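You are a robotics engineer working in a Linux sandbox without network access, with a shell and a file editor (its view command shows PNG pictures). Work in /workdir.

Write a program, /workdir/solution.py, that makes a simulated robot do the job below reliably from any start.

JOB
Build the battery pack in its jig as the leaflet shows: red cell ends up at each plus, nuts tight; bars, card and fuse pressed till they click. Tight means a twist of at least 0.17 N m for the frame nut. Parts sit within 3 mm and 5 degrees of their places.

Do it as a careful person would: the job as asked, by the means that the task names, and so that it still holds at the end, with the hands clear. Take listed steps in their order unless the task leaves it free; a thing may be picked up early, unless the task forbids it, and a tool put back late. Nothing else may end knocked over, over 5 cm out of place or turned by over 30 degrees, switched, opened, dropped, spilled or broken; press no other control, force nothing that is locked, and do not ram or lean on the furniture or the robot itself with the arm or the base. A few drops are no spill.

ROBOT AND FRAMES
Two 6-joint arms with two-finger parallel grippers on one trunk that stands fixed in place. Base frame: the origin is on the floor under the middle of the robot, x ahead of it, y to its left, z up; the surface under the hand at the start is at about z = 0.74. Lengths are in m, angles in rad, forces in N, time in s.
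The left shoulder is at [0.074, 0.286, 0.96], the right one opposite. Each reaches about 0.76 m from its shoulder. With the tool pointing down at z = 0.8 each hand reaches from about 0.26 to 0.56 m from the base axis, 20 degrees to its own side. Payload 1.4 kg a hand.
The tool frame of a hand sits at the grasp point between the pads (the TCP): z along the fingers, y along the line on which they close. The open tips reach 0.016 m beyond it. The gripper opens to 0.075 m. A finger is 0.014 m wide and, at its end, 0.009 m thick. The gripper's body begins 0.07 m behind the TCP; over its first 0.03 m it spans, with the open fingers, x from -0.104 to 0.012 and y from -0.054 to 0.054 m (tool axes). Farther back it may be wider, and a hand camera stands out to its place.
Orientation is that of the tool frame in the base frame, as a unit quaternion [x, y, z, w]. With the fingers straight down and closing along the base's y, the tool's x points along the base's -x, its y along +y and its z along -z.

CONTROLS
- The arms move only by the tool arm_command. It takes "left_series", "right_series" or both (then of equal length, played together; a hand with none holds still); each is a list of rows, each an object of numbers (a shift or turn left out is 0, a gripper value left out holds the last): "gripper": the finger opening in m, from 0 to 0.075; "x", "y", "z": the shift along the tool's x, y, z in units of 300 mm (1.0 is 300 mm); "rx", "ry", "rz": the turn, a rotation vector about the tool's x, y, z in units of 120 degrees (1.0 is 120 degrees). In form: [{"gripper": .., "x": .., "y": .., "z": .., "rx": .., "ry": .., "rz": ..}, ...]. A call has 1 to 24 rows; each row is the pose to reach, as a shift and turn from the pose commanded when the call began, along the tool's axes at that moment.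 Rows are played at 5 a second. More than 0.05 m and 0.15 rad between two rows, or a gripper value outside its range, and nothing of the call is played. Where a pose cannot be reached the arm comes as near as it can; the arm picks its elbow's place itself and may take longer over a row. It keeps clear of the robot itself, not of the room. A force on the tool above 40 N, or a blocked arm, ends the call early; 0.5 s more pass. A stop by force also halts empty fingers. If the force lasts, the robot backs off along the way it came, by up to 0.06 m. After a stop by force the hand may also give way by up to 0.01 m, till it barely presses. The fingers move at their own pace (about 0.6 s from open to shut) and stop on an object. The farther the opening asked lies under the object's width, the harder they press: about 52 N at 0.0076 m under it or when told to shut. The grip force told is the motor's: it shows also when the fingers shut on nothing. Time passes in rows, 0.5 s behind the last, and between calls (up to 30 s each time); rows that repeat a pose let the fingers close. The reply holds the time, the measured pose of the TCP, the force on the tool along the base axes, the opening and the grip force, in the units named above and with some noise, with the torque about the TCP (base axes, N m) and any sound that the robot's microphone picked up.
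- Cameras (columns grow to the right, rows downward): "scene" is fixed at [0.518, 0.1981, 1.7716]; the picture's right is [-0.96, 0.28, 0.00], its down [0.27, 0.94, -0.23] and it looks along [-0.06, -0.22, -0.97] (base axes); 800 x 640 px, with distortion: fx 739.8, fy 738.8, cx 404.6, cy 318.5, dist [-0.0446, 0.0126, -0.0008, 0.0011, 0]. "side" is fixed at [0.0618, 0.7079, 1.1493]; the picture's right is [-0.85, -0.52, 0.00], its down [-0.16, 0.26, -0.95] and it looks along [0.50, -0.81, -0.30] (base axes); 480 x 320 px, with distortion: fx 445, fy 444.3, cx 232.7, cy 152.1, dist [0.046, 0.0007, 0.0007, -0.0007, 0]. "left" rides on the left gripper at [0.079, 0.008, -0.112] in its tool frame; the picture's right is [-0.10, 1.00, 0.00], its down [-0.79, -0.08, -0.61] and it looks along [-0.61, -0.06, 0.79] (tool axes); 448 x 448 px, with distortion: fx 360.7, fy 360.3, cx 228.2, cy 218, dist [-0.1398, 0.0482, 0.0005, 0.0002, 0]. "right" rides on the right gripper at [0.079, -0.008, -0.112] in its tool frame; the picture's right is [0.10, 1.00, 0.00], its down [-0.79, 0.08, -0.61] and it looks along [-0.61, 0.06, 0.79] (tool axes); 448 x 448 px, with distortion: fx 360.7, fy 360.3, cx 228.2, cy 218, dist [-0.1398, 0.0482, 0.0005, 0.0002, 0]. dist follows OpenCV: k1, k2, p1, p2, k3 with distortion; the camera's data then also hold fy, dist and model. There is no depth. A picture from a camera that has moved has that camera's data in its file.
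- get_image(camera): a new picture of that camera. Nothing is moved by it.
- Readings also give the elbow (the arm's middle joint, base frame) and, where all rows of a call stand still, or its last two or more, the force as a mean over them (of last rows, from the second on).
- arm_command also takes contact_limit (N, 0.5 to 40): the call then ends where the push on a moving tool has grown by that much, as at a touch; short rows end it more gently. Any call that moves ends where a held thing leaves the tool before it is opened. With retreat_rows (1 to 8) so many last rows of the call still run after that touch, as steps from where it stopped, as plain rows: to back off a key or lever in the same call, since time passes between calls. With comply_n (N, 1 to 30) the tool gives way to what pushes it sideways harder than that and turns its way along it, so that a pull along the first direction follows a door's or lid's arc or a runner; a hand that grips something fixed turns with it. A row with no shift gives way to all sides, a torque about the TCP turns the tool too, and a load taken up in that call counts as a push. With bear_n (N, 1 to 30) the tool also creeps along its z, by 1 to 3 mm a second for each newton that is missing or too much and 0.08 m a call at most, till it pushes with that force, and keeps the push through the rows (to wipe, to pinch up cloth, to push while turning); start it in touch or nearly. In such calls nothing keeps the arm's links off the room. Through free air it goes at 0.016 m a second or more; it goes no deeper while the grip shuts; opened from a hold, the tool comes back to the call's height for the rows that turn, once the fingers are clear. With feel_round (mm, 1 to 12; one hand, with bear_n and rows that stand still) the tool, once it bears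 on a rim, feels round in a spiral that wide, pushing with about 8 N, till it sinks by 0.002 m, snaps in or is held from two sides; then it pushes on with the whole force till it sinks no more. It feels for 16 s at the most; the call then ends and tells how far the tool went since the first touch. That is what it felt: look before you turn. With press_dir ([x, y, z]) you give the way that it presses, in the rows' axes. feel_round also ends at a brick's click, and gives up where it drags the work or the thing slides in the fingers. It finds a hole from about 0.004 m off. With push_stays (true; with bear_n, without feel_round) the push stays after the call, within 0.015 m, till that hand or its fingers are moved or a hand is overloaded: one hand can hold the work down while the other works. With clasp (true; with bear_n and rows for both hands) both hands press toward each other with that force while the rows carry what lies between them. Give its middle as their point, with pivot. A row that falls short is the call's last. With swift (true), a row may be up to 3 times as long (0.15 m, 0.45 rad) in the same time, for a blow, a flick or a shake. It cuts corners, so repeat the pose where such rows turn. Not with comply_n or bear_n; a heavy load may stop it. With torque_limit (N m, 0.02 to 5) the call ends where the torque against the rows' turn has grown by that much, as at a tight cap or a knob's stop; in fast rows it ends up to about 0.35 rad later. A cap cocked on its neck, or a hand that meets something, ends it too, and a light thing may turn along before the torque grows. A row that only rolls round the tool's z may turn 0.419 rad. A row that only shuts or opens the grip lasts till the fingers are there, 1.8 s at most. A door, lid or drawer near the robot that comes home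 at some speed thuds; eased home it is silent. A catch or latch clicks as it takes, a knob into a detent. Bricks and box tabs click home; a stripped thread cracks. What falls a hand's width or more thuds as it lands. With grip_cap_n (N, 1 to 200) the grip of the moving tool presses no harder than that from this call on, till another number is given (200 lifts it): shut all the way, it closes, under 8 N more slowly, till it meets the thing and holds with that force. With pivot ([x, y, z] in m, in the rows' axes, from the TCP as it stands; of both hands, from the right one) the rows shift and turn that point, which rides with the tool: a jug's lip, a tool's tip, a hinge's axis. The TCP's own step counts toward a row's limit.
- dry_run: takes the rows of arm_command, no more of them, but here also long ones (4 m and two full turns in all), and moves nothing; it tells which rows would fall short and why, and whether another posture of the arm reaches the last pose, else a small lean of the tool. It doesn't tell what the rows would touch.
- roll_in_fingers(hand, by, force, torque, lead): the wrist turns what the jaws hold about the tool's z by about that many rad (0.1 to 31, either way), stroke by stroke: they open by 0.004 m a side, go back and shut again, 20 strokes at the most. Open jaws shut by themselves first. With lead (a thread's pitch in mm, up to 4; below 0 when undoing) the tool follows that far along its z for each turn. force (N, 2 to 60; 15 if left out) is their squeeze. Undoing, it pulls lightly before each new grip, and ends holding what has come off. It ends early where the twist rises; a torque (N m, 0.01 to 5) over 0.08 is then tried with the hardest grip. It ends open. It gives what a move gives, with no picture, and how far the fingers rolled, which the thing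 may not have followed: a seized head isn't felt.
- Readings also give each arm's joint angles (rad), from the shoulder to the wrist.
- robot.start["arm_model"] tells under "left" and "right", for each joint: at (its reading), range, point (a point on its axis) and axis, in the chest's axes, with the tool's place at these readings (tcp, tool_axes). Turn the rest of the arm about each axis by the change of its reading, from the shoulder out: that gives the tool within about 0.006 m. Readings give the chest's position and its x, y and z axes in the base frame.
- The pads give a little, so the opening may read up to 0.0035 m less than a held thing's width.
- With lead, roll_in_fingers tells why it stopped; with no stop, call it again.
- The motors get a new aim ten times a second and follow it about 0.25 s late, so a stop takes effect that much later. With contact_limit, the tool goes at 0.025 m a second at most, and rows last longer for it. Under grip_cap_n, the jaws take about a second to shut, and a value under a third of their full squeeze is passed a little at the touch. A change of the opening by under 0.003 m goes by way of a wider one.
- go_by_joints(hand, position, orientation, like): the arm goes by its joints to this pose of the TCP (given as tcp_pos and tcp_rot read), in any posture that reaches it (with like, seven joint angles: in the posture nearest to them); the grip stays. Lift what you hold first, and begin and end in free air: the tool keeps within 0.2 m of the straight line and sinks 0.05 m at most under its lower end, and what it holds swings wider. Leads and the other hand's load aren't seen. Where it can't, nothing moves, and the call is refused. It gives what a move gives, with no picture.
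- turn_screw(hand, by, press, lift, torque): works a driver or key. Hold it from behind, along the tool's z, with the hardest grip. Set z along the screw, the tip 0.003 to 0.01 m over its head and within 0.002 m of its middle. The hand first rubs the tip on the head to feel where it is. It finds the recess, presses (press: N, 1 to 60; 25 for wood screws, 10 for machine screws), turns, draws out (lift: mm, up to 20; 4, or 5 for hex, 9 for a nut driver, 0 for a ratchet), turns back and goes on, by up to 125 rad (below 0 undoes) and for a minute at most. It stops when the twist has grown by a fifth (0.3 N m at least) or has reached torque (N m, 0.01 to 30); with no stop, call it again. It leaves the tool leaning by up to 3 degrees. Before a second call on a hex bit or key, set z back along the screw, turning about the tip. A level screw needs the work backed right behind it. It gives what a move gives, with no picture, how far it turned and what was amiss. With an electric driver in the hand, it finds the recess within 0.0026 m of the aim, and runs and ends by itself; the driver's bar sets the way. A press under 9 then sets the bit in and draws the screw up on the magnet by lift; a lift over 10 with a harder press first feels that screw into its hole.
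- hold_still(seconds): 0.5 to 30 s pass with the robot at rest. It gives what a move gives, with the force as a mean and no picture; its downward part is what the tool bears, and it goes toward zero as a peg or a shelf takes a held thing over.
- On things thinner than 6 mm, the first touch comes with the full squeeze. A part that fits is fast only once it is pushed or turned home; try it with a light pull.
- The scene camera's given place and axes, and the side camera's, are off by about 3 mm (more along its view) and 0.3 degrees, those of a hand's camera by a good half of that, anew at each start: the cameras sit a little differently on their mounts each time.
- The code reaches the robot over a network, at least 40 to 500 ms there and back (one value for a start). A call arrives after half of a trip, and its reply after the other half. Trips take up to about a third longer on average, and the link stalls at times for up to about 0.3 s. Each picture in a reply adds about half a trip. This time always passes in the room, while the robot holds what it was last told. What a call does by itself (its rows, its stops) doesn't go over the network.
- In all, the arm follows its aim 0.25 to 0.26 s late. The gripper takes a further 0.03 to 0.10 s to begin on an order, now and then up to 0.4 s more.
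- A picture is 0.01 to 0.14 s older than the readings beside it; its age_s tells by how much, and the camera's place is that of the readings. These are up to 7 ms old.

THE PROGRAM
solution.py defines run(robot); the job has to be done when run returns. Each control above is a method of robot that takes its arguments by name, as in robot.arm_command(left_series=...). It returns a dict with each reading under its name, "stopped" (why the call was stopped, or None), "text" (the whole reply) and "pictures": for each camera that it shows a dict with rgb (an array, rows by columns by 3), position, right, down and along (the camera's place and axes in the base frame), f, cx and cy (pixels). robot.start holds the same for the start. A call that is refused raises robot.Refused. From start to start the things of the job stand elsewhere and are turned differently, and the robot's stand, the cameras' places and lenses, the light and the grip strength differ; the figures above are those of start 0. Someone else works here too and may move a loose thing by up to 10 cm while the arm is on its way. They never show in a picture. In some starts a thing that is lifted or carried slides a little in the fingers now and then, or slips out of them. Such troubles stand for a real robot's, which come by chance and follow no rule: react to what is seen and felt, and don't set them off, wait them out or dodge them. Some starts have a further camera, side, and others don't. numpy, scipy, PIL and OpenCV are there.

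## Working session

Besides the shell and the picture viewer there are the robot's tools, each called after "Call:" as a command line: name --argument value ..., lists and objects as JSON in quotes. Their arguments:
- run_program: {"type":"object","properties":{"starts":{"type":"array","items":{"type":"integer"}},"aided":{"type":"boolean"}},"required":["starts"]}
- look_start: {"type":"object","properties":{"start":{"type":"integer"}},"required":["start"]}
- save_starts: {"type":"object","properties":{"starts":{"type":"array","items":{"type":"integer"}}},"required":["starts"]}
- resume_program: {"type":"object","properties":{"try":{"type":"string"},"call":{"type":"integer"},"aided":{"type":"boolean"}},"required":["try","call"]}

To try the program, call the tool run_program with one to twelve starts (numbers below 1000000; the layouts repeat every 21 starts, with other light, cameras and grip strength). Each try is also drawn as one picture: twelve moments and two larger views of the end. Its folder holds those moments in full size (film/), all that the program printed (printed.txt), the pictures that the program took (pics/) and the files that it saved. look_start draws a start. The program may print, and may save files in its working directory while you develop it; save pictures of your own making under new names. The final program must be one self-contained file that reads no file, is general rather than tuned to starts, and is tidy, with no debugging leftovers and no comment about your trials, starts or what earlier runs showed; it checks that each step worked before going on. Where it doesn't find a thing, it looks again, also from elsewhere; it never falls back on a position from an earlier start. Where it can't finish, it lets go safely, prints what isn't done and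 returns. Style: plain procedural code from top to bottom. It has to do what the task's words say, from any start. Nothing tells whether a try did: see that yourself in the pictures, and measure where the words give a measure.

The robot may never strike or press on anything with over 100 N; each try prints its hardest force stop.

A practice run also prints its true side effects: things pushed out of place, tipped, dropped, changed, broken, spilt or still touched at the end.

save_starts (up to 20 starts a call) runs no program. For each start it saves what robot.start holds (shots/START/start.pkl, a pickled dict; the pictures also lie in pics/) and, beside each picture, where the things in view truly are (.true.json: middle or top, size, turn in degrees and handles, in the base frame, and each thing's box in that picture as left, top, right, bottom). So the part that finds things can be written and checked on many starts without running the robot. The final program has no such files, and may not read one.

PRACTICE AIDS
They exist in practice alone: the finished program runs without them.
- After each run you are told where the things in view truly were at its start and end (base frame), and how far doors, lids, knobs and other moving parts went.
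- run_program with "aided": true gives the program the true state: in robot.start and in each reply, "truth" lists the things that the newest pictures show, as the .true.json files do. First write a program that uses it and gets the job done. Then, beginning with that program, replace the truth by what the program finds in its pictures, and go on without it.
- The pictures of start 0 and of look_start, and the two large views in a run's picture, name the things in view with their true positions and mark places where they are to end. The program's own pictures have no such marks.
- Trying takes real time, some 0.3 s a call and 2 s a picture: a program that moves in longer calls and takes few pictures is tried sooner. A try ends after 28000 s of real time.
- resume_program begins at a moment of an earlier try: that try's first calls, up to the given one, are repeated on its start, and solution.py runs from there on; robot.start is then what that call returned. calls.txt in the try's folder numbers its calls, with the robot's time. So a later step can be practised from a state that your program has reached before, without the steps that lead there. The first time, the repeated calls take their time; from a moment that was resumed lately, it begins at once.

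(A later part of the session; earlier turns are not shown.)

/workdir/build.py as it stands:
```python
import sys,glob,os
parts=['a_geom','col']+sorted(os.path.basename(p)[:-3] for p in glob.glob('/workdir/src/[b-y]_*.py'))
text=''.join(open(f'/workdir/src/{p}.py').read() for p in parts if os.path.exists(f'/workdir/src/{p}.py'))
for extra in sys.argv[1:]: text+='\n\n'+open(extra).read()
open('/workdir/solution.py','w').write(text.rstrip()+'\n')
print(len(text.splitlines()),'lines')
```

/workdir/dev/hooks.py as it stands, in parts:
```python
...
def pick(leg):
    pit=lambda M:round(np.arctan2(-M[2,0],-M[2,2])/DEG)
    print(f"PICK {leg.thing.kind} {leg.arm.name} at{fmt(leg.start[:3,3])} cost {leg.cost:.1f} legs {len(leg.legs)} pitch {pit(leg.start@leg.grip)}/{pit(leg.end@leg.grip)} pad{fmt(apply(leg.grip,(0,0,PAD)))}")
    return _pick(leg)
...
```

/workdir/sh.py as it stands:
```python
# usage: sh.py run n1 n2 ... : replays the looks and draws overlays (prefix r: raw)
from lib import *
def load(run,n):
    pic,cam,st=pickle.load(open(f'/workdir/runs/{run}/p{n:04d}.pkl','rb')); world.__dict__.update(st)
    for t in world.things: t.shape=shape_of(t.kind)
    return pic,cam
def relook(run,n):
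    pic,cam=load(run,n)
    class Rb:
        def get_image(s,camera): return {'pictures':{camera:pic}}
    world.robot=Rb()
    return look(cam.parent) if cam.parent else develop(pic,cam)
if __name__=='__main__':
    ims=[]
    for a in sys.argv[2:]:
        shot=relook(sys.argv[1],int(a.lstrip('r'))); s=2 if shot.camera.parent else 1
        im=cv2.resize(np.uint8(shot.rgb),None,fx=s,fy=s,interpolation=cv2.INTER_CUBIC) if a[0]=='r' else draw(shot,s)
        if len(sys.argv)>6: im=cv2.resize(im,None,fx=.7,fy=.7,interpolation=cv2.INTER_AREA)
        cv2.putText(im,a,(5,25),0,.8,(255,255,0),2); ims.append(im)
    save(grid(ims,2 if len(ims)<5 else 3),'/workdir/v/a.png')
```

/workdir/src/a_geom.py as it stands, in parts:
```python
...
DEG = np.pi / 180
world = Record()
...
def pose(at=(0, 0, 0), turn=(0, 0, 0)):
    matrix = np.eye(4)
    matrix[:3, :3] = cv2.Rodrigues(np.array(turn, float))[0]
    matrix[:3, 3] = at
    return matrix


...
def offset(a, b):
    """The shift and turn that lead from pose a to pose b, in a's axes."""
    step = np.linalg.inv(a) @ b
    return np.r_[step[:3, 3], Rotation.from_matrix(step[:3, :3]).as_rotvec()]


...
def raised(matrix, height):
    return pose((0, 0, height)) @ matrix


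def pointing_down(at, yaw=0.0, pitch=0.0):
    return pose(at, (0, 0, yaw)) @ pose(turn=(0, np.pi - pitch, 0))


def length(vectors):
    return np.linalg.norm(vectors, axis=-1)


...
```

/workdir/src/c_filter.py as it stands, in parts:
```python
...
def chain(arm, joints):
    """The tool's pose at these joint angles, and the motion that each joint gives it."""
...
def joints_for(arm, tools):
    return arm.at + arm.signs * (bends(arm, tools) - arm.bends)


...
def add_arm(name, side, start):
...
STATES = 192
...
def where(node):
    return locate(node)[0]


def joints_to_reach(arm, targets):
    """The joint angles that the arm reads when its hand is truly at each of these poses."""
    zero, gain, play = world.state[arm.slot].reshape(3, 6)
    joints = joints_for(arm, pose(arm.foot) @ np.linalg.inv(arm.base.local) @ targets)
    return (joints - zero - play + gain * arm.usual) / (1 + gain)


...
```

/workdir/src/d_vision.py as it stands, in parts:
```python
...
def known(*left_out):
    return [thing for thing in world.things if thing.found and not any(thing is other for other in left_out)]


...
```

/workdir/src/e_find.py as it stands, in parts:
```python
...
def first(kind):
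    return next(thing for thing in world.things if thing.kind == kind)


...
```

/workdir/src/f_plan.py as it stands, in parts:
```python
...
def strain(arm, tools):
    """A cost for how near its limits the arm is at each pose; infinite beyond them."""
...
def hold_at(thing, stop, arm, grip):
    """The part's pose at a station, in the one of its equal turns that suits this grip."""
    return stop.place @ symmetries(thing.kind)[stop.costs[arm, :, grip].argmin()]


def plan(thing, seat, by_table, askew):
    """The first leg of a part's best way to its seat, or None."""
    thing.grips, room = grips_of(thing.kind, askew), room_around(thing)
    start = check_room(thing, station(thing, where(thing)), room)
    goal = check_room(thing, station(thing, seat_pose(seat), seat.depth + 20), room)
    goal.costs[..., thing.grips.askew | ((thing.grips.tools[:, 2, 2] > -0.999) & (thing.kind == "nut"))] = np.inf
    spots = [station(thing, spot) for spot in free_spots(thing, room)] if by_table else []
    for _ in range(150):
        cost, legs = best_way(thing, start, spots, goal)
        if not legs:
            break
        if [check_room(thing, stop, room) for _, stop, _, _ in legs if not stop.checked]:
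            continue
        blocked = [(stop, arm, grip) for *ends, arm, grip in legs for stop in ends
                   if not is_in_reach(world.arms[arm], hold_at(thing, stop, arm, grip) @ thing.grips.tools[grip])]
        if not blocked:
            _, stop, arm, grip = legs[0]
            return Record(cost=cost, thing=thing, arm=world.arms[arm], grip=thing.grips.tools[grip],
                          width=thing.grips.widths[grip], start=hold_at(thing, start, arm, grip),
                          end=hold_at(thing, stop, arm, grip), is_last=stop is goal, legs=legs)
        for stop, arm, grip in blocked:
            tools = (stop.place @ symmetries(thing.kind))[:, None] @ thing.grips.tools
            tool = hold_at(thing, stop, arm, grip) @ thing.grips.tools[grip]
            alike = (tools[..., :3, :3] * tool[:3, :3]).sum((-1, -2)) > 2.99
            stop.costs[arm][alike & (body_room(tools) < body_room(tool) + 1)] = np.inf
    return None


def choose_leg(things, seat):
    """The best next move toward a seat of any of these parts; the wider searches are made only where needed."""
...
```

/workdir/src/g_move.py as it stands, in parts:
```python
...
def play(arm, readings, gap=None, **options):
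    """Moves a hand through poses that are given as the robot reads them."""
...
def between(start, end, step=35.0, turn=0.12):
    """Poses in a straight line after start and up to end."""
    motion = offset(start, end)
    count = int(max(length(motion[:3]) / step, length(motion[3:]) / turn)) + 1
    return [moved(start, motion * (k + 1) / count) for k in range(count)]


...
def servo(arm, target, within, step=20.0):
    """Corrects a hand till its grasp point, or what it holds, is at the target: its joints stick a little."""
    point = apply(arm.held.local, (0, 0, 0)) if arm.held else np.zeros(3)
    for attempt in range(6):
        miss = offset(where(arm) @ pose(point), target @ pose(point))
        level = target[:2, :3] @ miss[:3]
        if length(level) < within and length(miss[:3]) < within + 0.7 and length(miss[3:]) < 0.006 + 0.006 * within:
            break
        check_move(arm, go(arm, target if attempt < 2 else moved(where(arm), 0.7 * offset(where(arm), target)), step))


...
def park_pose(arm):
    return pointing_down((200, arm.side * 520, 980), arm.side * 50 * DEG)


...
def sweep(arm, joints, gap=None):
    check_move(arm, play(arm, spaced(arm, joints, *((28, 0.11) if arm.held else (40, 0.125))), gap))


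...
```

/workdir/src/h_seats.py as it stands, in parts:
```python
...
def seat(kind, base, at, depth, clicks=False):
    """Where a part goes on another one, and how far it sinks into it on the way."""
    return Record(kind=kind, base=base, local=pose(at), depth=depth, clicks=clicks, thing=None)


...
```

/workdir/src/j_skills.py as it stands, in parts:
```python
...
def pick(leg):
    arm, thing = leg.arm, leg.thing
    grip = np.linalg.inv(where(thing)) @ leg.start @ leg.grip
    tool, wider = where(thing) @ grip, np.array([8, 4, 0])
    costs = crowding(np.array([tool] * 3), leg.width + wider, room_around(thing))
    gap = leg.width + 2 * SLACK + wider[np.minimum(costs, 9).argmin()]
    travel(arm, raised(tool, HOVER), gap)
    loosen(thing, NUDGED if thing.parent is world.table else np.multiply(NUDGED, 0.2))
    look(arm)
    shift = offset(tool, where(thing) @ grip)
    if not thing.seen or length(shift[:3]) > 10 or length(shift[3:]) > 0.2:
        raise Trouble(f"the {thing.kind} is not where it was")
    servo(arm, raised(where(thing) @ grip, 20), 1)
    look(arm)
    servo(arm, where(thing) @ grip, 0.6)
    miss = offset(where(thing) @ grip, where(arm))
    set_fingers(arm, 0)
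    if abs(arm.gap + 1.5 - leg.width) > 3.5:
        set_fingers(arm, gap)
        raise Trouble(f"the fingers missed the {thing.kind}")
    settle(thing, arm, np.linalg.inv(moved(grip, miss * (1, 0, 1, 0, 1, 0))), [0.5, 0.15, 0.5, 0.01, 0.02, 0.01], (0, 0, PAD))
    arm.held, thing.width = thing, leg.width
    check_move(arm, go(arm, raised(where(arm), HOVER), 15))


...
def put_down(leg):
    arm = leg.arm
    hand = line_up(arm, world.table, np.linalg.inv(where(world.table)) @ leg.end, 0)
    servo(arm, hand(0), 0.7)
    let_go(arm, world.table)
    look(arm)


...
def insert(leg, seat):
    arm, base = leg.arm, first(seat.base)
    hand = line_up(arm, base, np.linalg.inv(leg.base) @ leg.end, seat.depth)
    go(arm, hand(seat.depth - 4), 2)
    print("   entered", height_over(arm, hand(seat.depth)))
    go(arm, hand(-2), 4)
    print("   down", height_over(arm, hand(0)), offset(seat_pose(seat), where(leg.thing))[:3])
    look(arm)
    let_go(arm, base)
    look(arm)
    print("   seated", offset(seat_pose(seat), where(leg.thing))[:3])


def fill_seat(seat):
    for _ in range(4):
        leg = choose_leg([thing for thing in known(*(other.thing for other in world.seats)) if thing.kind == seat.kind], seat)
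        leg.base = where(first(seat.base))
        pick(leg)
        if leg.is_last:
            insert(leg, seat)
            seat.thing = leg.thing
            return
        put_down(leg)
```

```bash
cd /workdir; cut -c1-260 runs/011_start2/printed.txt | head -150
```

```text
  1 t4 arm_ l n12 d[-97.7 369.2 -4.3] got[-97.7 369.5 -4.3] F[0.9 0.7 -0.2] gap74.7  
  2 t6 arm_ r n8 d[-79.5 -86.3 -29.6] got[-77.7 -84.6 -29.3] F[0.6 -0.6 1.2] gap75.1  
  4 t23 arm_ l n12 d[171.4 -350.1 -12.9] got[172.4 -351.4 -10.5] F[-2.6 1.4 -1.5] gap74.7  
  5 look l hand [3.0 9.9 -2.8 1.4 -0.6 0.2] frame 0.96/0.78[-0.2 -0.4 0.0 -0.0 -0.0 0.0] card!! 0.58/0.23 nut 0.81/0.60[0.2 -1.0 0.0 -0.0 0.0 0.0]
  6 t26 arm_ l n10 d[57.6 -38.0 -66.1] got[55.6 -36.2 -66.8] F[0.3 -0.1 1.2] gap74.7  
  7 look l hand [2.6 -0.4 -2.8 -0.1 0.6 -0.3] card!! 0.49/0.13 minus cell!! 0.45/0.21 minus cell 0.81/0.60[0.4 0.0 -0.1 -0.3 -0.1 -0.0] fuse 0.76/0.74[-0.0 0.3 0.3 0.1 0.0 0.0]
  8 t31 arm_ l n19 d[-17.3 45.8 -21.4] got[-16.1 45.1 -22.7] F[2.1 -1.1 0.3] gap74.7  
  9 look l hand [1.5 1.8 -1.0 -0.0 0.1 -0.1] nut 0.84/0.70[0.4 -0.4 -0.0 0.0 -0.0 -0.0]
  10 t35 arm_ l n12 d[-212.1 335.5 96.4] got[-216.4 331.5 96.9] F[2.4 2.4 -0.4] gap74.7  
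  11 t39 arm_ r n15 d[169.5 429.0 -12.5] got[169.7 425.8 -10.0] F[-0.4 -0.7 0.1] gap75.1  
  12 look r hand [-7.4 1.8 -4.3 1.9 3.2 -3.5] card!! 0.61/0.30
  13 t42 arm_ r n10 d[55.7 27.8 -63.5] got[55.8 26.9 -65.5] F[4.0 2.0 0.0] gap75.1  
  14 look r hand [-1.7 0.8 3.0 0.7 0.5 -0.1] 
  15 t47 arm_ r n19 d[-13.4 -51.8 -16.6] got[-11.1 -49.7 -16.5] F[0.3 0.4 -0.4] gap75.1  
  16 look r hand [-1.6 1.6 -1.0 -0.4 -0.1 0.0] card!! 0.49/0.26
[]
CHECKPOINT 16 real 53s
PICK holder left at[482.9 252.8 746.5] cost 0.2 legs 1 pitch 7/7 pad[0.0 0.0 11.0]
  17 t52 arm_ r n15 d[-219.1 -424.8 87.5] got[-223.1 -427.3 87.4] F[1.9 -1.8 0.5] gap75.1  
  18 t57 arm_ l n23 d[288.2 -266.5 -175.3] got[288.5 -267.8 -171.9] F[-1.9 0.5 0.1] gap70.0  
  19 look l hand [-1.2 -2.3 0.3 -0.2 -0.1 0.1] 
  20 t59 arm_ l n2 d[2.2 2.6 -23.5] got[3.7 4.4 -24.7] F[-3.2 -0.1 0.8] gap70.0  
  21 t60 arm_ l n1 d[-1.5 -2.0 1.4] got[-0.3 -1.0 0.0] F[0.9 0.9 -1.0] gap70.0  
  22 t61 arm_ l n1 d[-0.8 -0.7 1.0] got[-0.6 -0.7 0.5] F[2.8 -0.5 -0.4] gap70.0  
  23 look l hand [-0.4 -0.7 0.1 0.1 -0.0 0.0] 
  24 t62 arm_ l n1 d[0.2 0.1 -19.2] got[1.1 -0.2 -15.7] F[-1.0 0.2 0.7] gap70.0  
  25 t63 arm_ l n1 d[-0.9 0.2 -3.4] got[-1.4 1.0 -4.2] F[-2.7 -0.3 1.2] gap70.0  
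  26 t64 arm_ l n1 d[0.4 -0.5 0.6] got[0.1 0.0 0.0] F[-2.8 0.3 0.8] gap70.0  
  27 t65 arm_ l n1 d[0.3 -0.5 0.6] got[-1.3 -0.5 -1.3] F[2.2 -0.5 -0.6] gap70.0  
  28 t66 arm_ l n1 d[1.3 -0.2 1.5] got[4.0 -0.8 3.3] F[-3.2 0.9 0.5] gap70.0  
  29 t66 arm_ l n1 d[-1.5 0.3 -0.8] got[-2.2 -0.1 -0.9] F[3.0 0.1 -0.7] gap70.0  
  30 t68 arm_ l n3 d[0.0 0.0 -0.0] got[-0.1 0.0 -0.3] F[3.2 0.0 3.0] gap55.1  
  31 t69 arm_ l n3 d[-0.3 -0.0 40.3] got[-2.1 0.1 36.2] F[-0.7 1.4 -3.5] gap55.1  
  32 t73 arm_ l n13 d[-110.3 -170.9 1.4] got[-109.1 -174.1 5.2] F[0.0 0.5 -0.5] gap55.1  
  33 look l hand [1.1 0.2 1.8 -0.0 0.5 0.2] holder 0.75/0.82[0.1 0.3 -0.4 -0.1 0.5 0.1]
  34 t74 arm_ l n1 d[-1.5 1.5 -17.4] got[-0.9 2.4 -14.9] F[0.0 -0.4 -0.4] gap55.1  
  35 t75 arm_ l n1 d[-0.6 -0.9 -2.6] got[-0.4 -0.4 -3.5] F[-1.0 0.6 -0.9] gap55.1  
  36 look l hand [0.5 0.4 -0.1 0.1 0.1 -0.0] holder 0.72/0.81[-0.0 0.1 0.1 0.1 0.1 -0.0]
  37 t76 arm_ l n1 d[-0.6 -1.0 -1.5] got[-0.2 -0.0 -3.8] F[1.9 -1.4 -2.2] gap55.1  
  38 t77 arm_ l n1 d[-0.3 -1.0 2.4] got[0.8 -1.6 1.5] F[-1.3 1.4 -1.6] gap55.1  
  39 t78 arm_ l n1 d[-0.8 0.5 0.6] got[-0.7 0.7 1.3] F[-1.9 1.0 -3.1] gap55.1  
  40 t79 arm_ l n1 d[-0.3 -0.0 -0.3] got[-0.2 0.4 0.1] F[2.4 -1.5 -2.2] gap55.1  
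  41 t80 arm_ l n1 d[-0.1 -0.3 -0.4] got[-0.3 -0.2 -0.2] F[1.4 0.7 -1.6] gap55.1  
  42 t81 arm_ l n1 d[0.1 -0.1 -0.2] got[-0.9 -0.1 -1.6] F[0.1 -0.3 -2.0] gap55.1  
  43 t82 arm_ l n3 d[1.1 -0.1 -4.8] got[1.4 0.5 -1.9] F[0.1 0.0 0.7] gap55.1  
   entered -1.0664724141595343
  44 t83 arm_ l n2 d[-0.3 -0.6 -8.0] got[-0.5 -0.4 -4.8] F[2.5 -2.2 9.4] gap55.1  
   down 1.1756823952659943 [-0.16  0.17  1.18]
  45 look l hand [-0.6 -0.8 0.1 0.1 0.0 0.1] holder 0.72/0.81[-0.0 0.0 0.0 0.0 0.1 -0.0]
  46 t86 arm_ l n3 d[-0.0 -0.0 0.0] got[1.2 -0.0 0.8] F[-0.1 -0.3 -0.7] gap61.0  
  47 t87 arm_ l n3 d[-0.1 0.4 40.3] got[-0.2 -0.3 33.5] F[0.8 -0.4 -1.8] gap61.0  
  48 look l hand [0.9 -0.5 0.6 0.2 0.3 -0.1] holder 0.90/0.85[0.3 -0.2 0.3 -0.2 0.6 -0.0]
   seated [-0.64 -0.57  1.44]
CHECKPOINT 48 real 93s
PICK plus cell left at[496.5 91.4 746.3] cost 0.6 legs 1 pitch 15/15 pad[0.0 0.0 56.0]
  49 t91 arm_ l n10 d[124.6 10.5 38.4] got[125.8 12.9 41.4] F[0.3 -0.5 -0.1] gap31.3  
  50 look l hand [1.3 -1.1 -0.6 0.2 0.2 0.2] minus cell!! 0.47/0.50
  51 t92 arm_ l n2 d[0.8 -0.9 -24.3] got[0.2 -0.9 -23.5] F[0.9 -0.8 1.1] gap31.3  
  52 look l hand [0.2 0.6 -0.3 0.1 0.1 -0.0] 
  53 t94 arm_ l n2 d[0.4 -0.8 -21.3] got[0.9 -0.7 -21.0] F[0.1 0.2 1.0] gap31.3  
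  54 t95 arm_ l n1 d[-0.7 0.0 -0.2] got[-0.3 0.5 -1.5] F[-0.3 0.5 0.2] gap31.3  
  55 t96 arm_ l n1 d[-0.3 -0.3 0.9] got[-0.5 -0.8 0.2] F[-2.5 1.3 0.4] gap31.3  
  56 t97 arm_ l n3 d[0.0 0.0 0.0] got[0.1 0.2 0.0] F[1.6 -0.4 0.0] gap16.7  
  57 t99 arm_ l n3 d[-0.1 0.3 40.4] got[0.4 -0.3 37.8] F[4.5 -2.2 -1.4] gap16.7  
  58 t102 arm_ l n10 d[-113.3 68.5 11.7] got[-115.5 68.1 13.9] F[-0.4 -0.6 2.3] gap16.7  
  59 look l hand [-0.7 -1.4 -0.7 0.2 -0.1 0.1] plus cell 0.90/0.84[-0.3 -0.5 -0.0 -0.4 0.4 -0.0]
  60 t103 arm_ l n1 d[1.4 1.8 -18.9] got[1.2 1.9 -19.2] F[-1.3 0.6 0.9] gap16.7  
  61 look l hand [-0.3 0.6 -0.0 0.1 0.1 -0.1] plus cell 0.82/0.83[0.2 -0.1 -0.2 -0.0 0.0 0.0]
  62 t104 arm_ l n1 d[-0.4 -0.7 -1.6] got[-0.2 -0.3 -1.6] F[-1.9 0.8 -0.5] gap16.7  
  63 t105 arm_ l n1 d[-0.2 -0.4 -0.1] got[0.8 0.5 -1.7] F[0.4 -0.6 -0.3] gap16.7  
  64 t106 arm_ l n1 d[-0.7 -0.6 1.2] got[0.3 -0.9 1.3] F[-0.9 0.6 -1.1] gap16.7  
  65 t107 arm_ l n1 d[-0.9 -0.0 0.3] got[0.0 0.0 0.1] F[0.5 -0.1 -0.7] gap16.7  
  66 t108 arm_ l n1 d[-0.9 -0.0 0.2] got[-0.6 -0.1 0.5] F[-1.4 0.4 -1.1] gap16.7  
  67 t109 arm_ l n1 d[-0.4 0.1 -0.2] got[-0.5 0.4 0.3] F[1.3 -1.8 -1.0] gap16.7  
  68 t110 arm_ l n4 d[-0.1 -0.3 -6.6] got[-1.7 0.5 -3.4] F[-0.9 1.1 6.5] gap16.7  
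   entered -0.8300417327966443
  69 t112 arm_ l n4 d[1.6 -0.9 -14.6] got[6.6 -3.4 -12.2] F[0.2 0.2 2.4] gap16.7  
   down 0.4202764190970356 [ 6.27 -3.03  0.51]
  70 look l hand [-1.2 0.9 -0.2 -0.0 -0.1 -0.1] plus cell 0.46/0.62[-0.2 0.1 0.2 -0.0 -0.0 0.0]
  71 t114 arm_ l n3 d[0.0 0.0 0.0] got[-2.0 -1.4 -1.9] F[-1.2 -0.6 1.4] gap23.7  
  72 t115 arm_ l n3 d[-0.0 0.2 40.3] got[-2.3 2.3 36.5] F[-0.3 -0.7 -1.5] gap23.7  
  73 look l hand [0.4 -1.5 0.4 0.2 0.1 0.2] plus cell 0.72/0.79[-5.6 4.8 0.3 0.2 -0.2 -0.0]
   seated [0.85 0.64 1.54]
CHECKPOINT 73 real 123s
PICK plus cell left at[359.9 -123.8 746.0] cost 1.4 legs 1 pitch 22/23 pad[0.0 0.0 56.0]
  74 t119 arm_ l n11 d[-26.0 -279.1 -6.9] got[-25.2 -278.6 -6.3] F[1.0 -1.9 1.1] gap32.0  
  75 look l hand [2.4 -1.0 2.1 0.0 0.4 0.3] card 0.69/0.54[-0.1 0.3 -0.3 -0.1 -0.1 -0.0] plus cell 0.76/0.79[0.6 0.1 0.0 0.0 -0.1 -0.0] blue bar 0.94/0.95[0.4 0.8 0.0 -0.0 -0.0 -1.8]
  76 t120 arm_ l n1 d[0.7 -1.9 -18.8] got[1.0 -1.5 -17.0] F[-0.3 -0.1 1.9] gap32.0  
  77 t121 arm_ l n1 d[-0.3 -0.3 -2.0] got[-0.5 0.2 -2.4] F[-1.7 2.7 0.5] gap32.0  
  78 look l hand [-0.6 -0.9 0.4 0.1 -0.0 0.2] 
  79 t122 arm_ l n1 d[0.4 0.1 -19.7] got[0.7 0.5 -18.7] F[-0.5 0.5 1.9] gap32.0  
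  80 t123 arm_ l n1 d[-0.3 -0.3 -1.2] got[-0.4 0.5 -1.5] F[-0.4 -0.1 0.5] gap32.0  
  81 t124 arm_ l n1 d[0.1 -0.6 0.2] got[1.0 -1.3 -0.7] F[-2.5 3.1 -0.2] gap32.0  
  82 t125 arm_ l n1 d[-0.6 0.4 0.6] got[-0.4 1.3 -2.1] F[1.1 -2.3 0.4] gap32.0  
  83 t126 arm_ l n1 d[-0.3 -0.5 2.1] got[0.7 -1.4 1.9] F[-2.8 3.4 0.0] gap32.0  
  84 t127 arm_ l n1 d[-0.8 0.4 0.7] got[-2.5 1.2 -0.8] F[2.1 -3.9 0.1] gap32.0  
  85 t128 arm_ l n3 d[-0.0 0.0 -0.0] got[-0.1 0.4 0.1] F[2.8 -3.1 -0.4] gap16.7  
  86 t130 arm_ l n3 d[0.3 0.9 40.5] got[1.0 0.1 39.3] F[-1.0 0.3 -2.0] gap16.7  
  87 t134 arm_ l n17 d[24.9 263.8 5.3] got[24.6 264.1 9.4] F[-0.2 0.4 1.7] gap16.7  
  88 look l hand [-0.7 -1.1 0.2 0.1 0.1 0.0] plus cell 0.78/0.73[0.5 -1.1 0.3 -0.1 0.1 -0.0]
  89 t136 arm_ l n2 d[0.2 1.8 -20.7] got[0.2 2.4 -20.3] F[-0.1 0.0 1.6] gap16.7  
  90 t137 arm_ l n1 d[0.0 -0.8 -0.4] got[0.2 -1.3 -0.7] F[-2.4 0.5 0.2] gap16.7  
  91 t138 arm_ l n1 d[-0.1 0.4 0.2] got[-0.1 1.1 -0.6] F[1.1 -0.5 -0.4] gap16.7  
  92 look l hand [-0.4 -0.6 0.3 0.1 0.1 0.1] plus cell 0.76/0.82[-0.3 0.3 -0.1 0.2 0.3 -0.0] plus cell 0.78/0.72[-0.2 0.3 0.2 0.1 0.1 -0.0]
  93 t139 arm_ l n1 d[0.3 -0.0 -1.2] got[-0.2 -0.5 -1.6] F[0.8 0.1 -0.2] gap16.7  
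  94 t140 arm_ l n1 d[0.5 0.4 0.3] got[0.7 0.3 0.0] F[-1.2 1.7 -0.6] gap16.7  
  95 t141 arm_ l n1 d[-0.2 0.1 0.2] got[0.2 0.2 0.3] F[0.2 -0.9 0.1] gap16.7  
  96 t142 arm_ l n1 d[-0.3 -0.1 0.0] got[-0.4 -0.9 -0.1] F[0.9 -0.6 0.3] gap16.7  
  97 t142 arm_ l n1 d[-0.0 0.6 0.1] got[0.4 1.0 -0.1] F[0.9 -0.5 -0.9] gap16.7  
  98 t143 arm_ l n1 d[-0.3 -0.1 0.2] got[-0.1 0.7 -0.1] F[-1.9 0.4 -0.6] gap16.7  
  99 t145 arm_ l n3 d[-0.3 -0.9 -5.8] got[-0.4 -1.1 -3.5] F[0.4 0.4 0.4] gap16.7  
   entered -1.7279738740214725
  100 t146 arm_ l n4 d[0.1 0.1 -13.8] got[0.4 0.0 -7.1] F[-3.5 1.6 24.8] gap16.7  
   down 4.723183281264596 [ 0.54 -0.09  4.74]
  101 look l hand [-1.9 0.0 -1.6 0.0 -0.2 0.1] plus cell 0.68/0.70[-0.0 -0.0 -0.0 0.1 0.0 -0.0]
  102 t149 arm_ l n3 d[-0.0 -0.0 -0.0] got[0.8 -0.4 2.6] F[-1.2 0.1 1.3] gap24.0  
  103 t151 arm_ l n3 d[0.2 0.2 40.5] got[-0.8 0.5 27.8] F[-0.8 0.3 -1.2] gap24.0  
  104 look l hand [1.4 -0.4 0.4 0.1 0.2 -0.1] plus cell 0.63/0.72[-4.0 7.1 -1.3 0.9 0.4 -0.0]
   seated [-2.75  5.75  5.64]
CHECKPOINT 104 real 161s
PICK plus cell right at[551.8 -22.1 750.8] cost 1.2 legs 1 pitch 30/30 pad[0.0 0.0 56.0]
  105 t156 arm_ l n18 d[-179.3 379.6 126.2] got[-179.5 380.9 125.3] F[-0.7 -0.8 -1.2] gap24.0  
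  106 t160 arm_ r n20 d[351.9 510.1 -115.3] got[347.6 514.5 -113.9] F[2.0 0.5 1.2] gap31.6  
  107 look r hand [1.4 -0.3 -0.2 -0.2 0.2 -0.1] plus cell 0.71/0.73[-0.5 0.2 -0.0 -0.1 0.1 0.0] plus cell 0.85/0.88[0.2 0.6 0.0 0.0 0.0 0.0]
  108 t162 arm_ r n2 d[5.2 -3.1 -21.5] got[6.2 -4.0 -20.1] F[-0.7 0.0 0.7] gap31.6  
  109 t163 arm_ r n1 d[-1.1 0.8 -1.4] got[-0.9 0.5 -2.7] F[3.5 2.5 -0.7] gap31.6  
  110 look r hand [1.0 0.7 1.5 -0.1 0.1 -0.0] 
  111 t165 arm_ r n1 d[0.5 -0.2 -17.0] got[0.4 0.9 -12.5] F[-1.4 -0.7 1.2] gap31.6  
  112 t166 arm_ r n1 d[0.0 -1.1 -4.5] got[0.4 -1.7 -8.0] F[-5.2 -2.4 0.5] gap31.6  
  113 t166 arm_ r n1 d[-0.3 0.4 2.4] got[-1.2 0.0 -0.3] F[3.0 0.7 -0.6] gap31.6  
  114 t167 arm_ r n1 d[0.5 0.4 2.6] got[1.8 0.9 3.8] F[0.7 1.0 -0.8] gap31.6  
  115 t168 arm_ r n1 d[-0.7 -0.2 -0.1] got[-1.5 -0.6 -1.2] F[0.9 1.3 0.1] gap31.6  
  116 t169 arm_ r n1 d[0.3 0.2 0.8] got[1.1 0.4 1.9] F[-0.8 -0.9 -0.8] gap31.6  
  117 t170 arm_ r n3 d[-0.0 -0.0 0.0] got[-0.5 0.7 0.0] F[-0.2 -0.4 0.4] gap16.4  
  118 t172 arm_ r n3 d[-0.6 -0.3 40.0] got[-1.1 0.2 39.5] F[1.9 0.2 -1.9] gap16.4  
  119 t178 arm_ r n24 d[-118.1 132.8 48.2] got[-75.5 155.4 29.6] F[-0.3 -0.3 -0.5] gap16.4  stopped in row 24 (right hand): the force on the tool passed its limit at 40 N (the readings are from after the stop); the commanded pose is now the measured one stops 
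Traceback (most recent call last):
  File "solution.py", line 1552, in run
    checkpoint(); fill_seat(seat)
                  ~~~~~~~~~^^^^^^
  File "solution.py", line 1478, in fill_seat
    insert(leg, seat)
    ~~~~~~^^^^^^^^^^^
  File "solution.py", line 1461, in insert
    hand = line_up(arm, base, np.linalg.inv(leg.base) @ leg.end, seat.depth)
  File "solution.py", line 1427, in line_up
```

View /workdir/runs/011_start2/film.png

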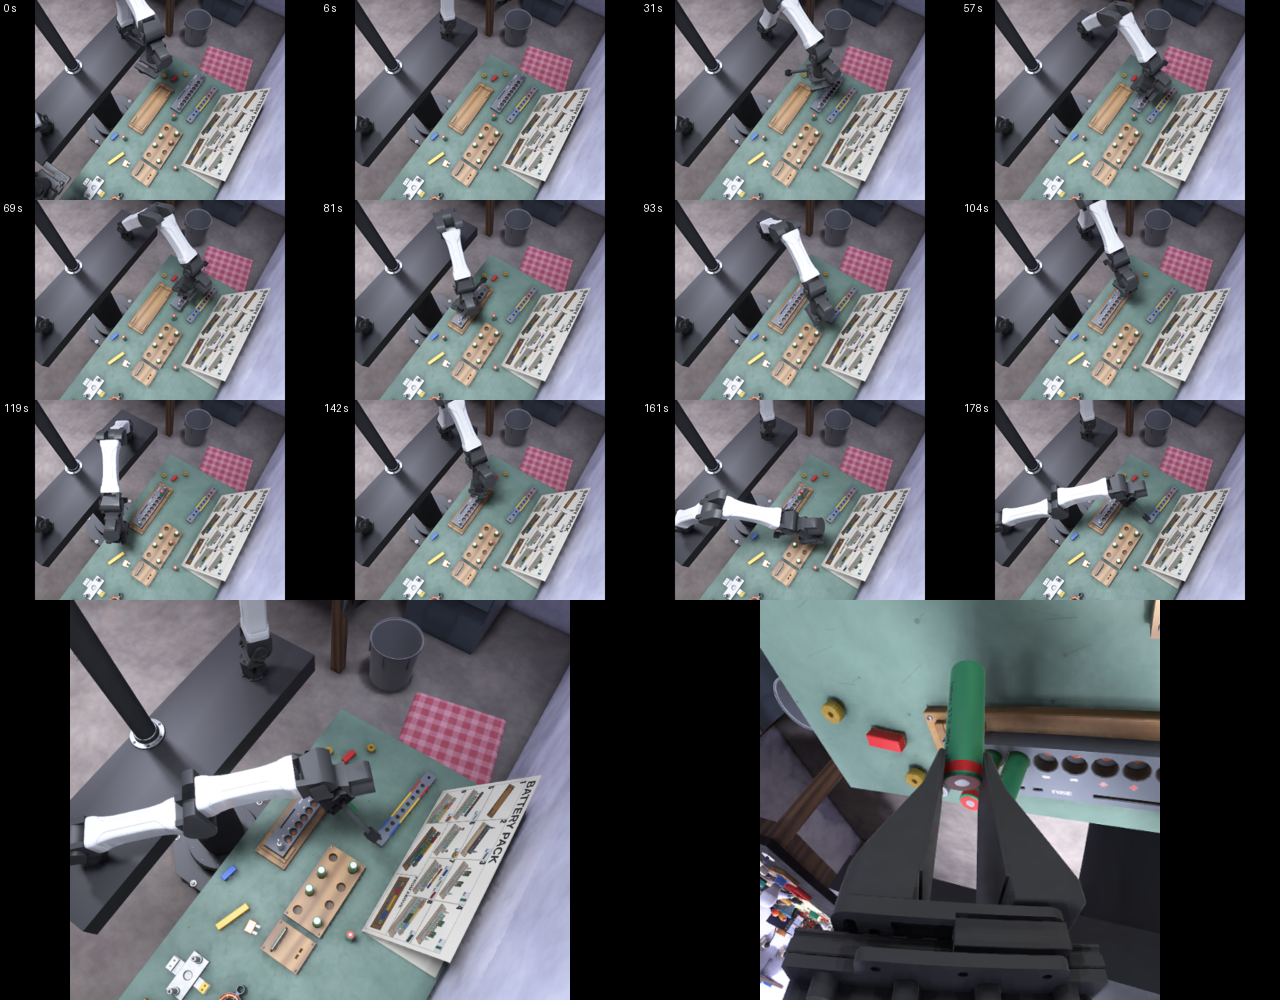

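```bash
cd /workdir; OMP_NUM_THREADS=1 python sh.py 011_start2 61 70 73 92 101 104; cat > q.py <<'E'
from sh import *
relook('011_start2',110)
a=world.arms[1]; print(a.limits, joints_for(a,a.read), where(a))
s=world.seats[3]; th=[t for t in known() if t.kind=='plus cell' and abs(where(t)[0,3]-552)<5][0]
class Rb:
    def dry_run(self,**k): return {'text':'every row'}
world.robot=Rb()
leg=choose_leg([th],s); j0=joints_to_reach(a,leg.start@leg.grip); j1=joints_to_reach(a,raised(leg.end@leg.grip,33)); print(j0,j1); print(leg.start@leg.grip,leg.end@leg.grip)
for j in np.linspace(j0,j1,12): print(j,chain(a,j)[0][:3,3])
E
OMP_NUM_THREADS=1 python q.py; grep -n "119 t" runs/011_start2/printed.txt
```

```text
[[-2.58 -1.54  0.03 -1.54  0.03 -2.06]
 [ 3.02  2.06  3.05  1.54  3.11  2.06]] [0.49 0.85 1.25 0.46 1.53 0.03] [[ -0.75  -0.51   0.42 547.54]
 [ -0.44   0.86   0.25 -23.94]
 [ -0.49   0.    -0.87 831.16]
 [  0.     0.     0.     1.  ]]
[0.49 0.88 1.28 0.41 1.53 0.03] [0.85 0.53 1.69 0.34 1.58 0.12]
[[ -0.75  -0.5    0.42 547.81]
 [ -0.44   0.86   0.25 -24.18]
 [ -0.49   0.    -0.87 814.3 ]
 [  0.     0.     0.     1.  ]] [[ -0.61  -0.71   0.35 379.6 ]
 [ -0.62   0.7    0.35  66.74]
 [ -0.5    0.    -0.87 825.45]
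 [  0.     0.     0.     1.  ]]
[0.49 0.88 1.28 0.41 1.53 0.03] [546.1  -31.01 819.67]
[0.52 0.84 1.32 0.4  1.53 0.04] [532.09 -18.48 824.53]
[0.56 0.81 1.35 0.4  1.54 0.05] [517.61  -6.69 829.23]
[0.59 0.78 1.39 0.39 1.54 0.05] [502.71   4.34 833.74]
[0.62 0.75 1.43 0.38 1.55 0.06] [487.42  14.6  838.08]
[0.66 0.72 1.47 0.38 1.55 0.07] [471.8   24.08 842.22]
[0.69 0.69 1.5  0.37 1.56 0.08] [455.89  32.75 846.17]
[0.72 0.65 1.54 0.36 1.56 0.09] [439.73  40.62 849.93]
[0.75 0.62 1.58 0.36 1.57 0.09] [423.36  47.67 853.48]
[0.79 0.59 1.62 0.35 1.57 0.1 ] [406.83  53.9  856.82]
[0.82 0.56 1.66 0.34 1.58 0.11] [390.19  59.31 859.95]
[0.85 0.53 1.69 0.34 1.58 0.12] [373.48  63.91 862.86]
136:  119 t178 arm_ r n24 d[-118.1 132.8 48.2] got[-75.5 155.4 29.6] F[-0.3 -0.3 -0.5] gap16.4  stopped in row 24 (right hand): the force on the tool passed its limit at 40 N (the readings are from after the stop); the commanded pose is now the measured one stops so far: 1, the hardest at 40 N stopped in row 24 (right hand): the force on the tool passed its limit at 40 N (the readings are from after the stop); the commanded pose is now the measured one
```

View /workdir/v/a.png

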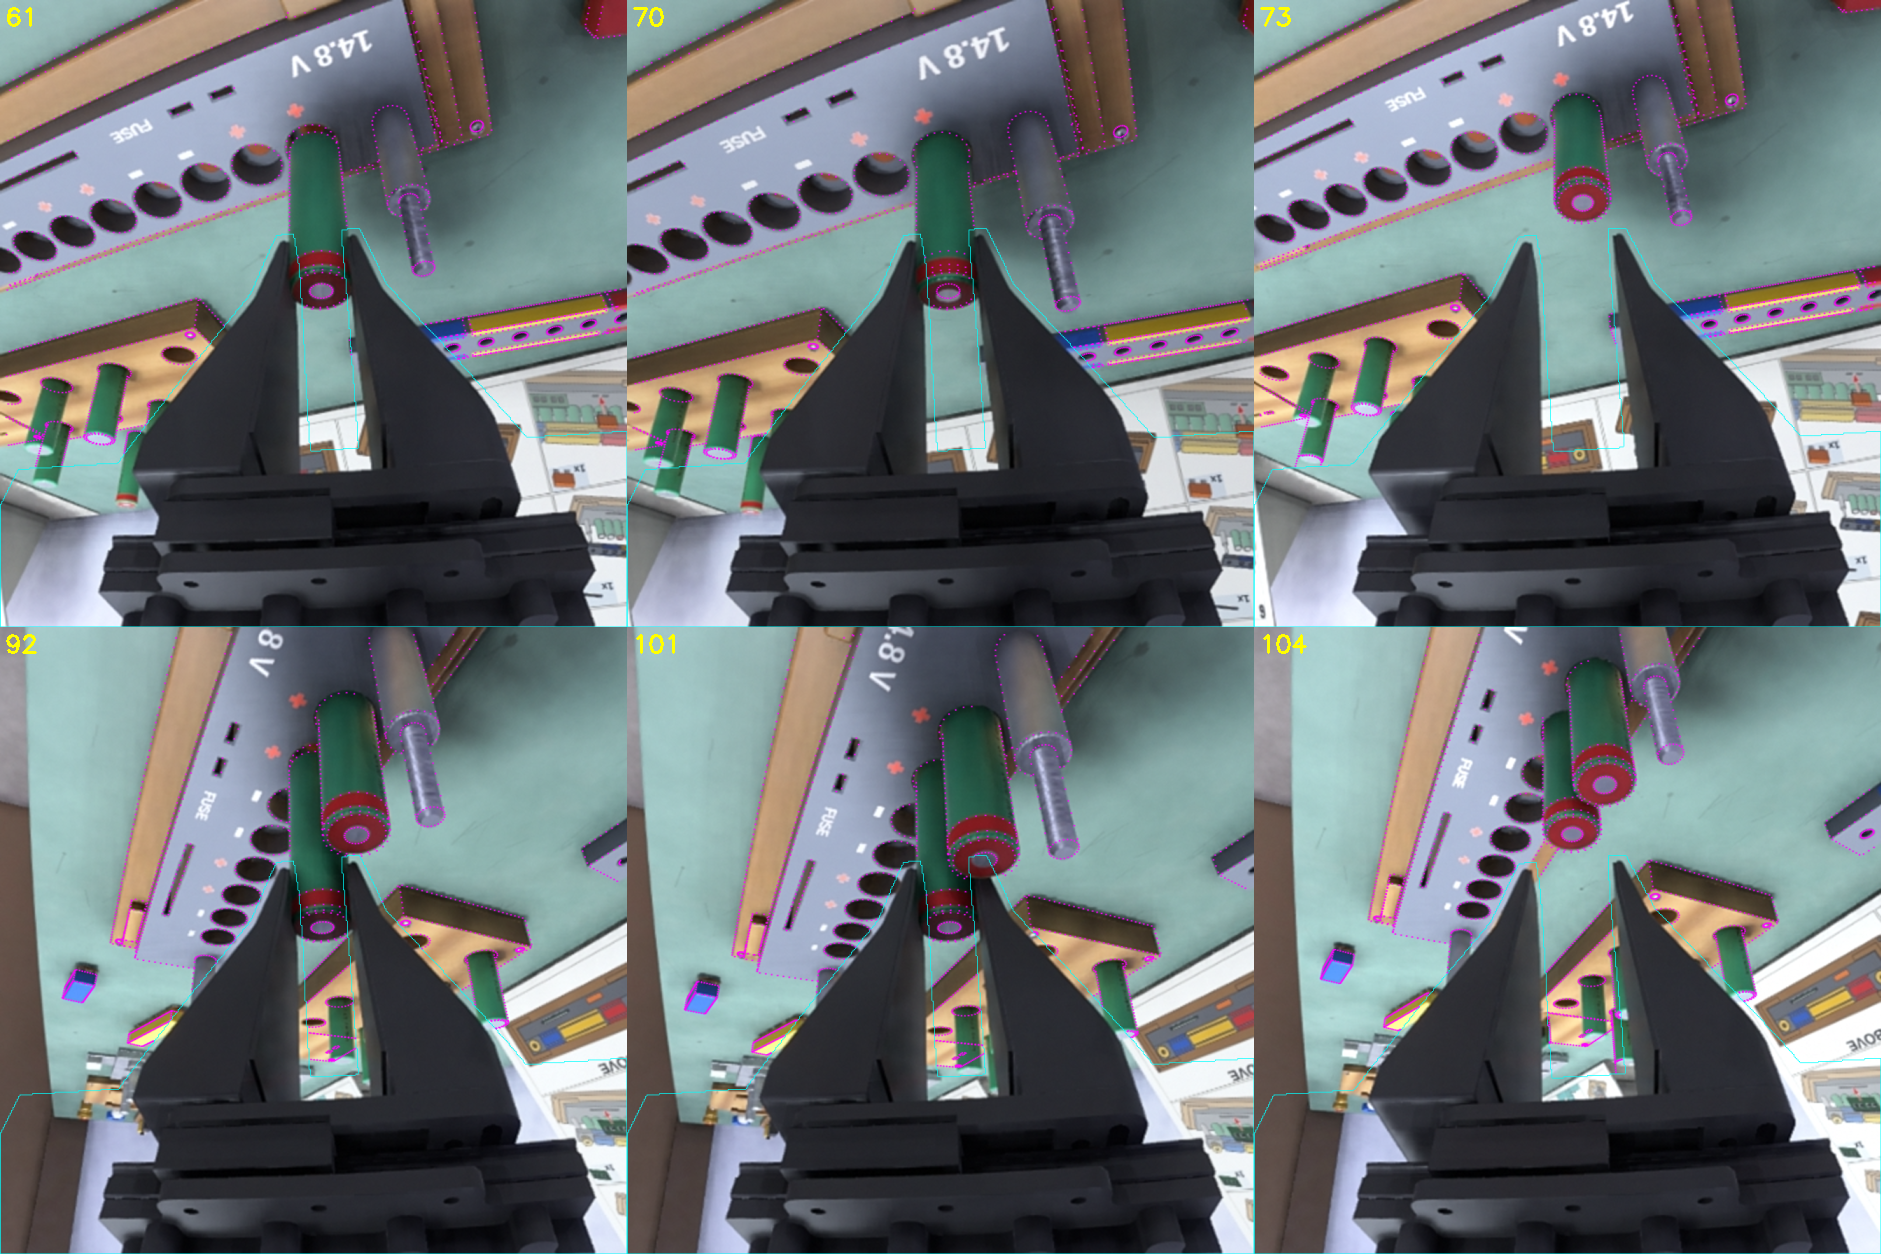

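```bash
cd /workdir; python - <<'E'
p='/workdir/src/f_plan.py'; s=open(p).read()
s=s.replace('''            return Record(cost=cost, thing=thing, arm=world.arms[arm], grip=thing.grips.tools[grip],
                          width=thing.grips.widths[grip], start=hold_at(thing, start, arm, grip),
                          end=hold_at(thing, stop, arm, grip), is_last=stop is goal, legs=legs)''','''            turn = np.linalg.inv(start.place) @ hold_at(thing, start, arm, grip)
            base = first(seat.base) if stop is goal else world.table
            end = np.linalg.inv(where(base)) @ hold_at(thing, stop, arm, grip) @ np.linalg.inv(turn)
            return Record(cost=cost, thing=thing, arm=world.arms[arm], grip=turn @ thing.grips.tools[grip],
                          width=thing.grips.widths[grip], base=base, end=end, legs=legs)''')
open(p,'w').write(s)
p='/workdir/src/j_skills.py'; s=open(p).read()
s=s.replace("    grip = np.linalg.inv(where(thing)) @ leg.start @ leg.grip\n","    grip = leg.grip\n")
s=s.replace("world.table, np.linalg.inv(where(world.table)) @ leg.end, 0)","leg.base, leg.end, 0)")
s=s.replace("base, np.linalg.inv(leg.base) @ leg.end, seat.depth","base, leg.end, seat.depth")
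s=s.replace("        leg.base = where(first(seat.base))\n","").replace("if leg.is_last:","if leg.base is not world.table:")
open(p,'w').write(s)
p='/workdir/dev/hooks.py'; s=open(p).read()
s=s.replace("leg.start","where(leg.thing)").replace("pit(leg.end@leg.grip)","pit(where(leg.base)@leg.end@leg.grip)")
open(p,'w').write(s)
E
cat > dev/servo.py <<'E'
def run(robot):
    s=robot.start
    world.__dict__.update(robot=robot,state=np.zeros(STATES),spread=np.zeros((STATES,STATES)),used=0,nodes=[],things=[],top=None,strangers=0)
    world.arms=[add_arm('left',1,s),add_arm('right',-1,s)]
    for arm in world.arms:
        sweep(arm, np.linspace(joints_for(arm, arm.read), joints_for(arm, park_pose(arm)), 40), 75)
    a=world.arms[0]; rng=np.random.default_rng(1); np.set_printoptions(precision=2,suppress=True,linewidth=200)
    res={}
    def three(G):
        q=joints_for(a,a.read); M,mo=chain(a,q); J=mo[:3]+np.cross(mo[3:].T,M[:3,3]).T
        return q,np.r_[np.linalg.solve(J[:,:3],G[:3,3]-M[:3,3]),0,0,0]
    for trial in range(8):
        G=pointing_down((rng.uniform(340,520),rng.uniform(-80,250),880),rng.uniform(-90,30)*DEG,rng.uniform(0,35)*DEG)
        for mode in range(4):
            sweep(a,np.linspace(joints_for(a,a.read),joints_for(a,raised(G,20)@pose(rng.normal(0,10,3),rng.normal(0,.1,3))),20))
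            play(a,between(a.read,G,12)+[G]*2); E=[offset(a.read,G)]; last=np.zeros(6)
            for it in range(5):
                if mode==0: play(a,[G]*2)
                else:
                    q,dq=three(G); H=chain(a,q+dq)[0]
                    if mode==1: play(a,[H]*2)
                    if mode==2:
                        d=np.r_[.003,.003,.004,0,0,0]
                        play(a,[chain(a,q+dq+d*k)[0] for k in (1,1,-.7,-.7,.4,.4,-.2,0)])
                    if mode==3:
                        d=np.r_[.003,.003,.004,.008,.008,.008]; q0=joints_for(a,G)
                        play(a,[chain(a,q0+d*k)[0] for k in (1,1,-.7,-.7,.4,.4,-.2,0)])
                E.append(offset(a.read,G))
            E=np.array(E); res.setdefault(mode,[]).append(np.c_[length(E[:,:3]),length(E[:,3:])/DEG])
    for m in res:
        r=np.array(res[m]); print(m,'pos',np.sqrt((r[...,0]**2).mean(0)),'deg',np.sqrt((r[...,1]**2).mean(0)))
E
python build.py dev/servo.py
```

```text
1515 lines
```

Call:
run_program --starts '[2,3,4]'

```text
start 2: the program crashed; ended at 148 s after 89 calls; force stops 0; side effects: none; picture: runs/012_start2/film.png
truly, at the start (base frame, m): 
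truly, at the end (base frame, m): 
Traceback (most recent call last):
  File "solution.py", line 1502, in run
    if mode==0: play(a,[G]*2)
                ~~~~^^^^^^^^^
  File "solution.py", line 1194, in play
    reply = act("arm_command", **{arm.name + "_series": rows}, **options)
  File "solution.py", line 1176, in act
    reply = getattr(world.robot, control)(**arguments)
Refused: row 1 steps farther than a row can; nothing moved

start 3: the program crashed; ended at 166 s after 89 calls; force stops 0; side effects: none; picture: runs/012_start3/film.png
truly, at the start (base frame, m): 
truly, at the end (base frame, m): 
Traceback (most recent call last):
  File "solution.py", line 1502, in run
    if mode==0: play(a,[G]*2)
                ~~~~^^^^^^^^^
  File "solution.py", line 1194, in play
    reply = act("arm_command", **{arm.name + "_series": rows}, **options)
  File "solution.py", line 1176, in act
    reply = getattr(world.robot, control)(**arguments)
Refused: row 1 steps farther than a row can; nothing moved

start 4: the program crashed; ended at 156 s after 96 calls; force stops 0; side effects: none; picture: runs/012_start4/film.png
truly, at the start (base frame, m): 
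truly, at the end (base frame, m): 
Traceback (most recent call last):
  File "solution.py", line 1505, in run
    if mode==1: play(a,[H]*2)
                ~~~~^^^^^^^^^
  File "solution.py", line 1194, in play
    reply = act("arm_command", **{arm.name + "_series": rows}, **options)
  File "solution.py", line 1176, in act
    reply = getattr(world.robot, control)(**arguments)
Refused: row 1 steps farther than a row can; nothing moved
```

```bash
cd /workdir; python - <<'E'
p='/workdir/dev/servo.py'; s=open(p).read()
s=s.replace("""        G=pointing_down((rng.uniform(340,520),rng.uniform(-80,250),880),rng.uniform(-90,30)*DEG,rng.uniform(0,35)*DEG)
""","""        while True:
            G=pointing_down((rng.uniform(340,520),rng.uniform(-80,250),880),rng.uniform(-90,30)*DEG,rng.uniform(0,35)*DEG)
            if strain(a,G)<1: break
""").replace("range(8)","range(6)")
open(p,'w').write(s)
E
python build.py dev/servo.py
```

```text
1517 lines
```

Call:
run_program --starts '[2,3,4]'

```text
start 2: the program ran to its end; ended at 281 s after 170 calls; force stops 0; side effects: none; picture: runs/013_start2/film.png
truly, at the start (base frame, m): 
truly, at the end (base frame, m): 
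0 pos [2.63 1.89 2.21 1.76 0.86 1.82] deg [0.78 0.36 0.37 0.32 0.22 0.31]
1 pos [2.75 1.2  1.05 0.89 1.12 1.28] deg [0.96 0.7  0.66 0.67 0.69 0.67]
2 pos [3.46 1.78 1.6  1.53 1.77 1.55] deg [1.1  0.64 0.55 0.49 0.63 0.51]
3 pos [2.62 2.61 1.88 1.73 1.49 1.76] deg [0.89 0.62 0.38 0.33 0.21 0.36]

start 3: the program ran to its end; ended at 314 s after 170 calls; force stops 0; side effects: none; picture: runs/013_start3/film.png
truly, at the start (base frame, m): 
truly, at the end (base frame, m): 
0 pos [2.19 0.93 0.76 1.4  1.09 1.68] deg [0.76 0.29 0.31 0.34 0.28 0.32]
1 pos [3.08 0.99 1.49 1.15 1.   1.02] deg [1.   0.81 0.7  0.72 0.71 0.69]
2 pos [2.96 1.89 1.25 1.07 1.38 1.07] deg [0.94 0.72 0.6  0.55 0.63 0.55]
3 pos [2.93 1.99 1.52 0.98 1.95 1.69] deg [0.89 0.42 0.32 0.23 0.32 0.31]

start 4: the program ran to its end; ended at 283 s after 170 calls; force stops 0; side effects: none; picture: runs/013_start4/film.png
truly, at the start (base frame, m): 
truly, at the end (base frame, m): 
0 pos [1.95 0.99 1.2  1.5  0.58 1.12] deg [0.8  0.28 0.3  0.24 0.15 0.23]
1 pos [2.19 1.15 0.59 0.58 0.42 0.85] deg [0.81 0.68 0.7  0.65 0.64 0.67]
2 pos [2.24 1.46 1.25 1.22 1.46 1.18] deg [0.93 0.74 0.63 0.63 0.58 0.61]
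3 pos [2.56 1.37 1.51 1.32 1.12 0.93] deg [0.81 0.52 0.27 0.26 0.27 0.2 ]
```

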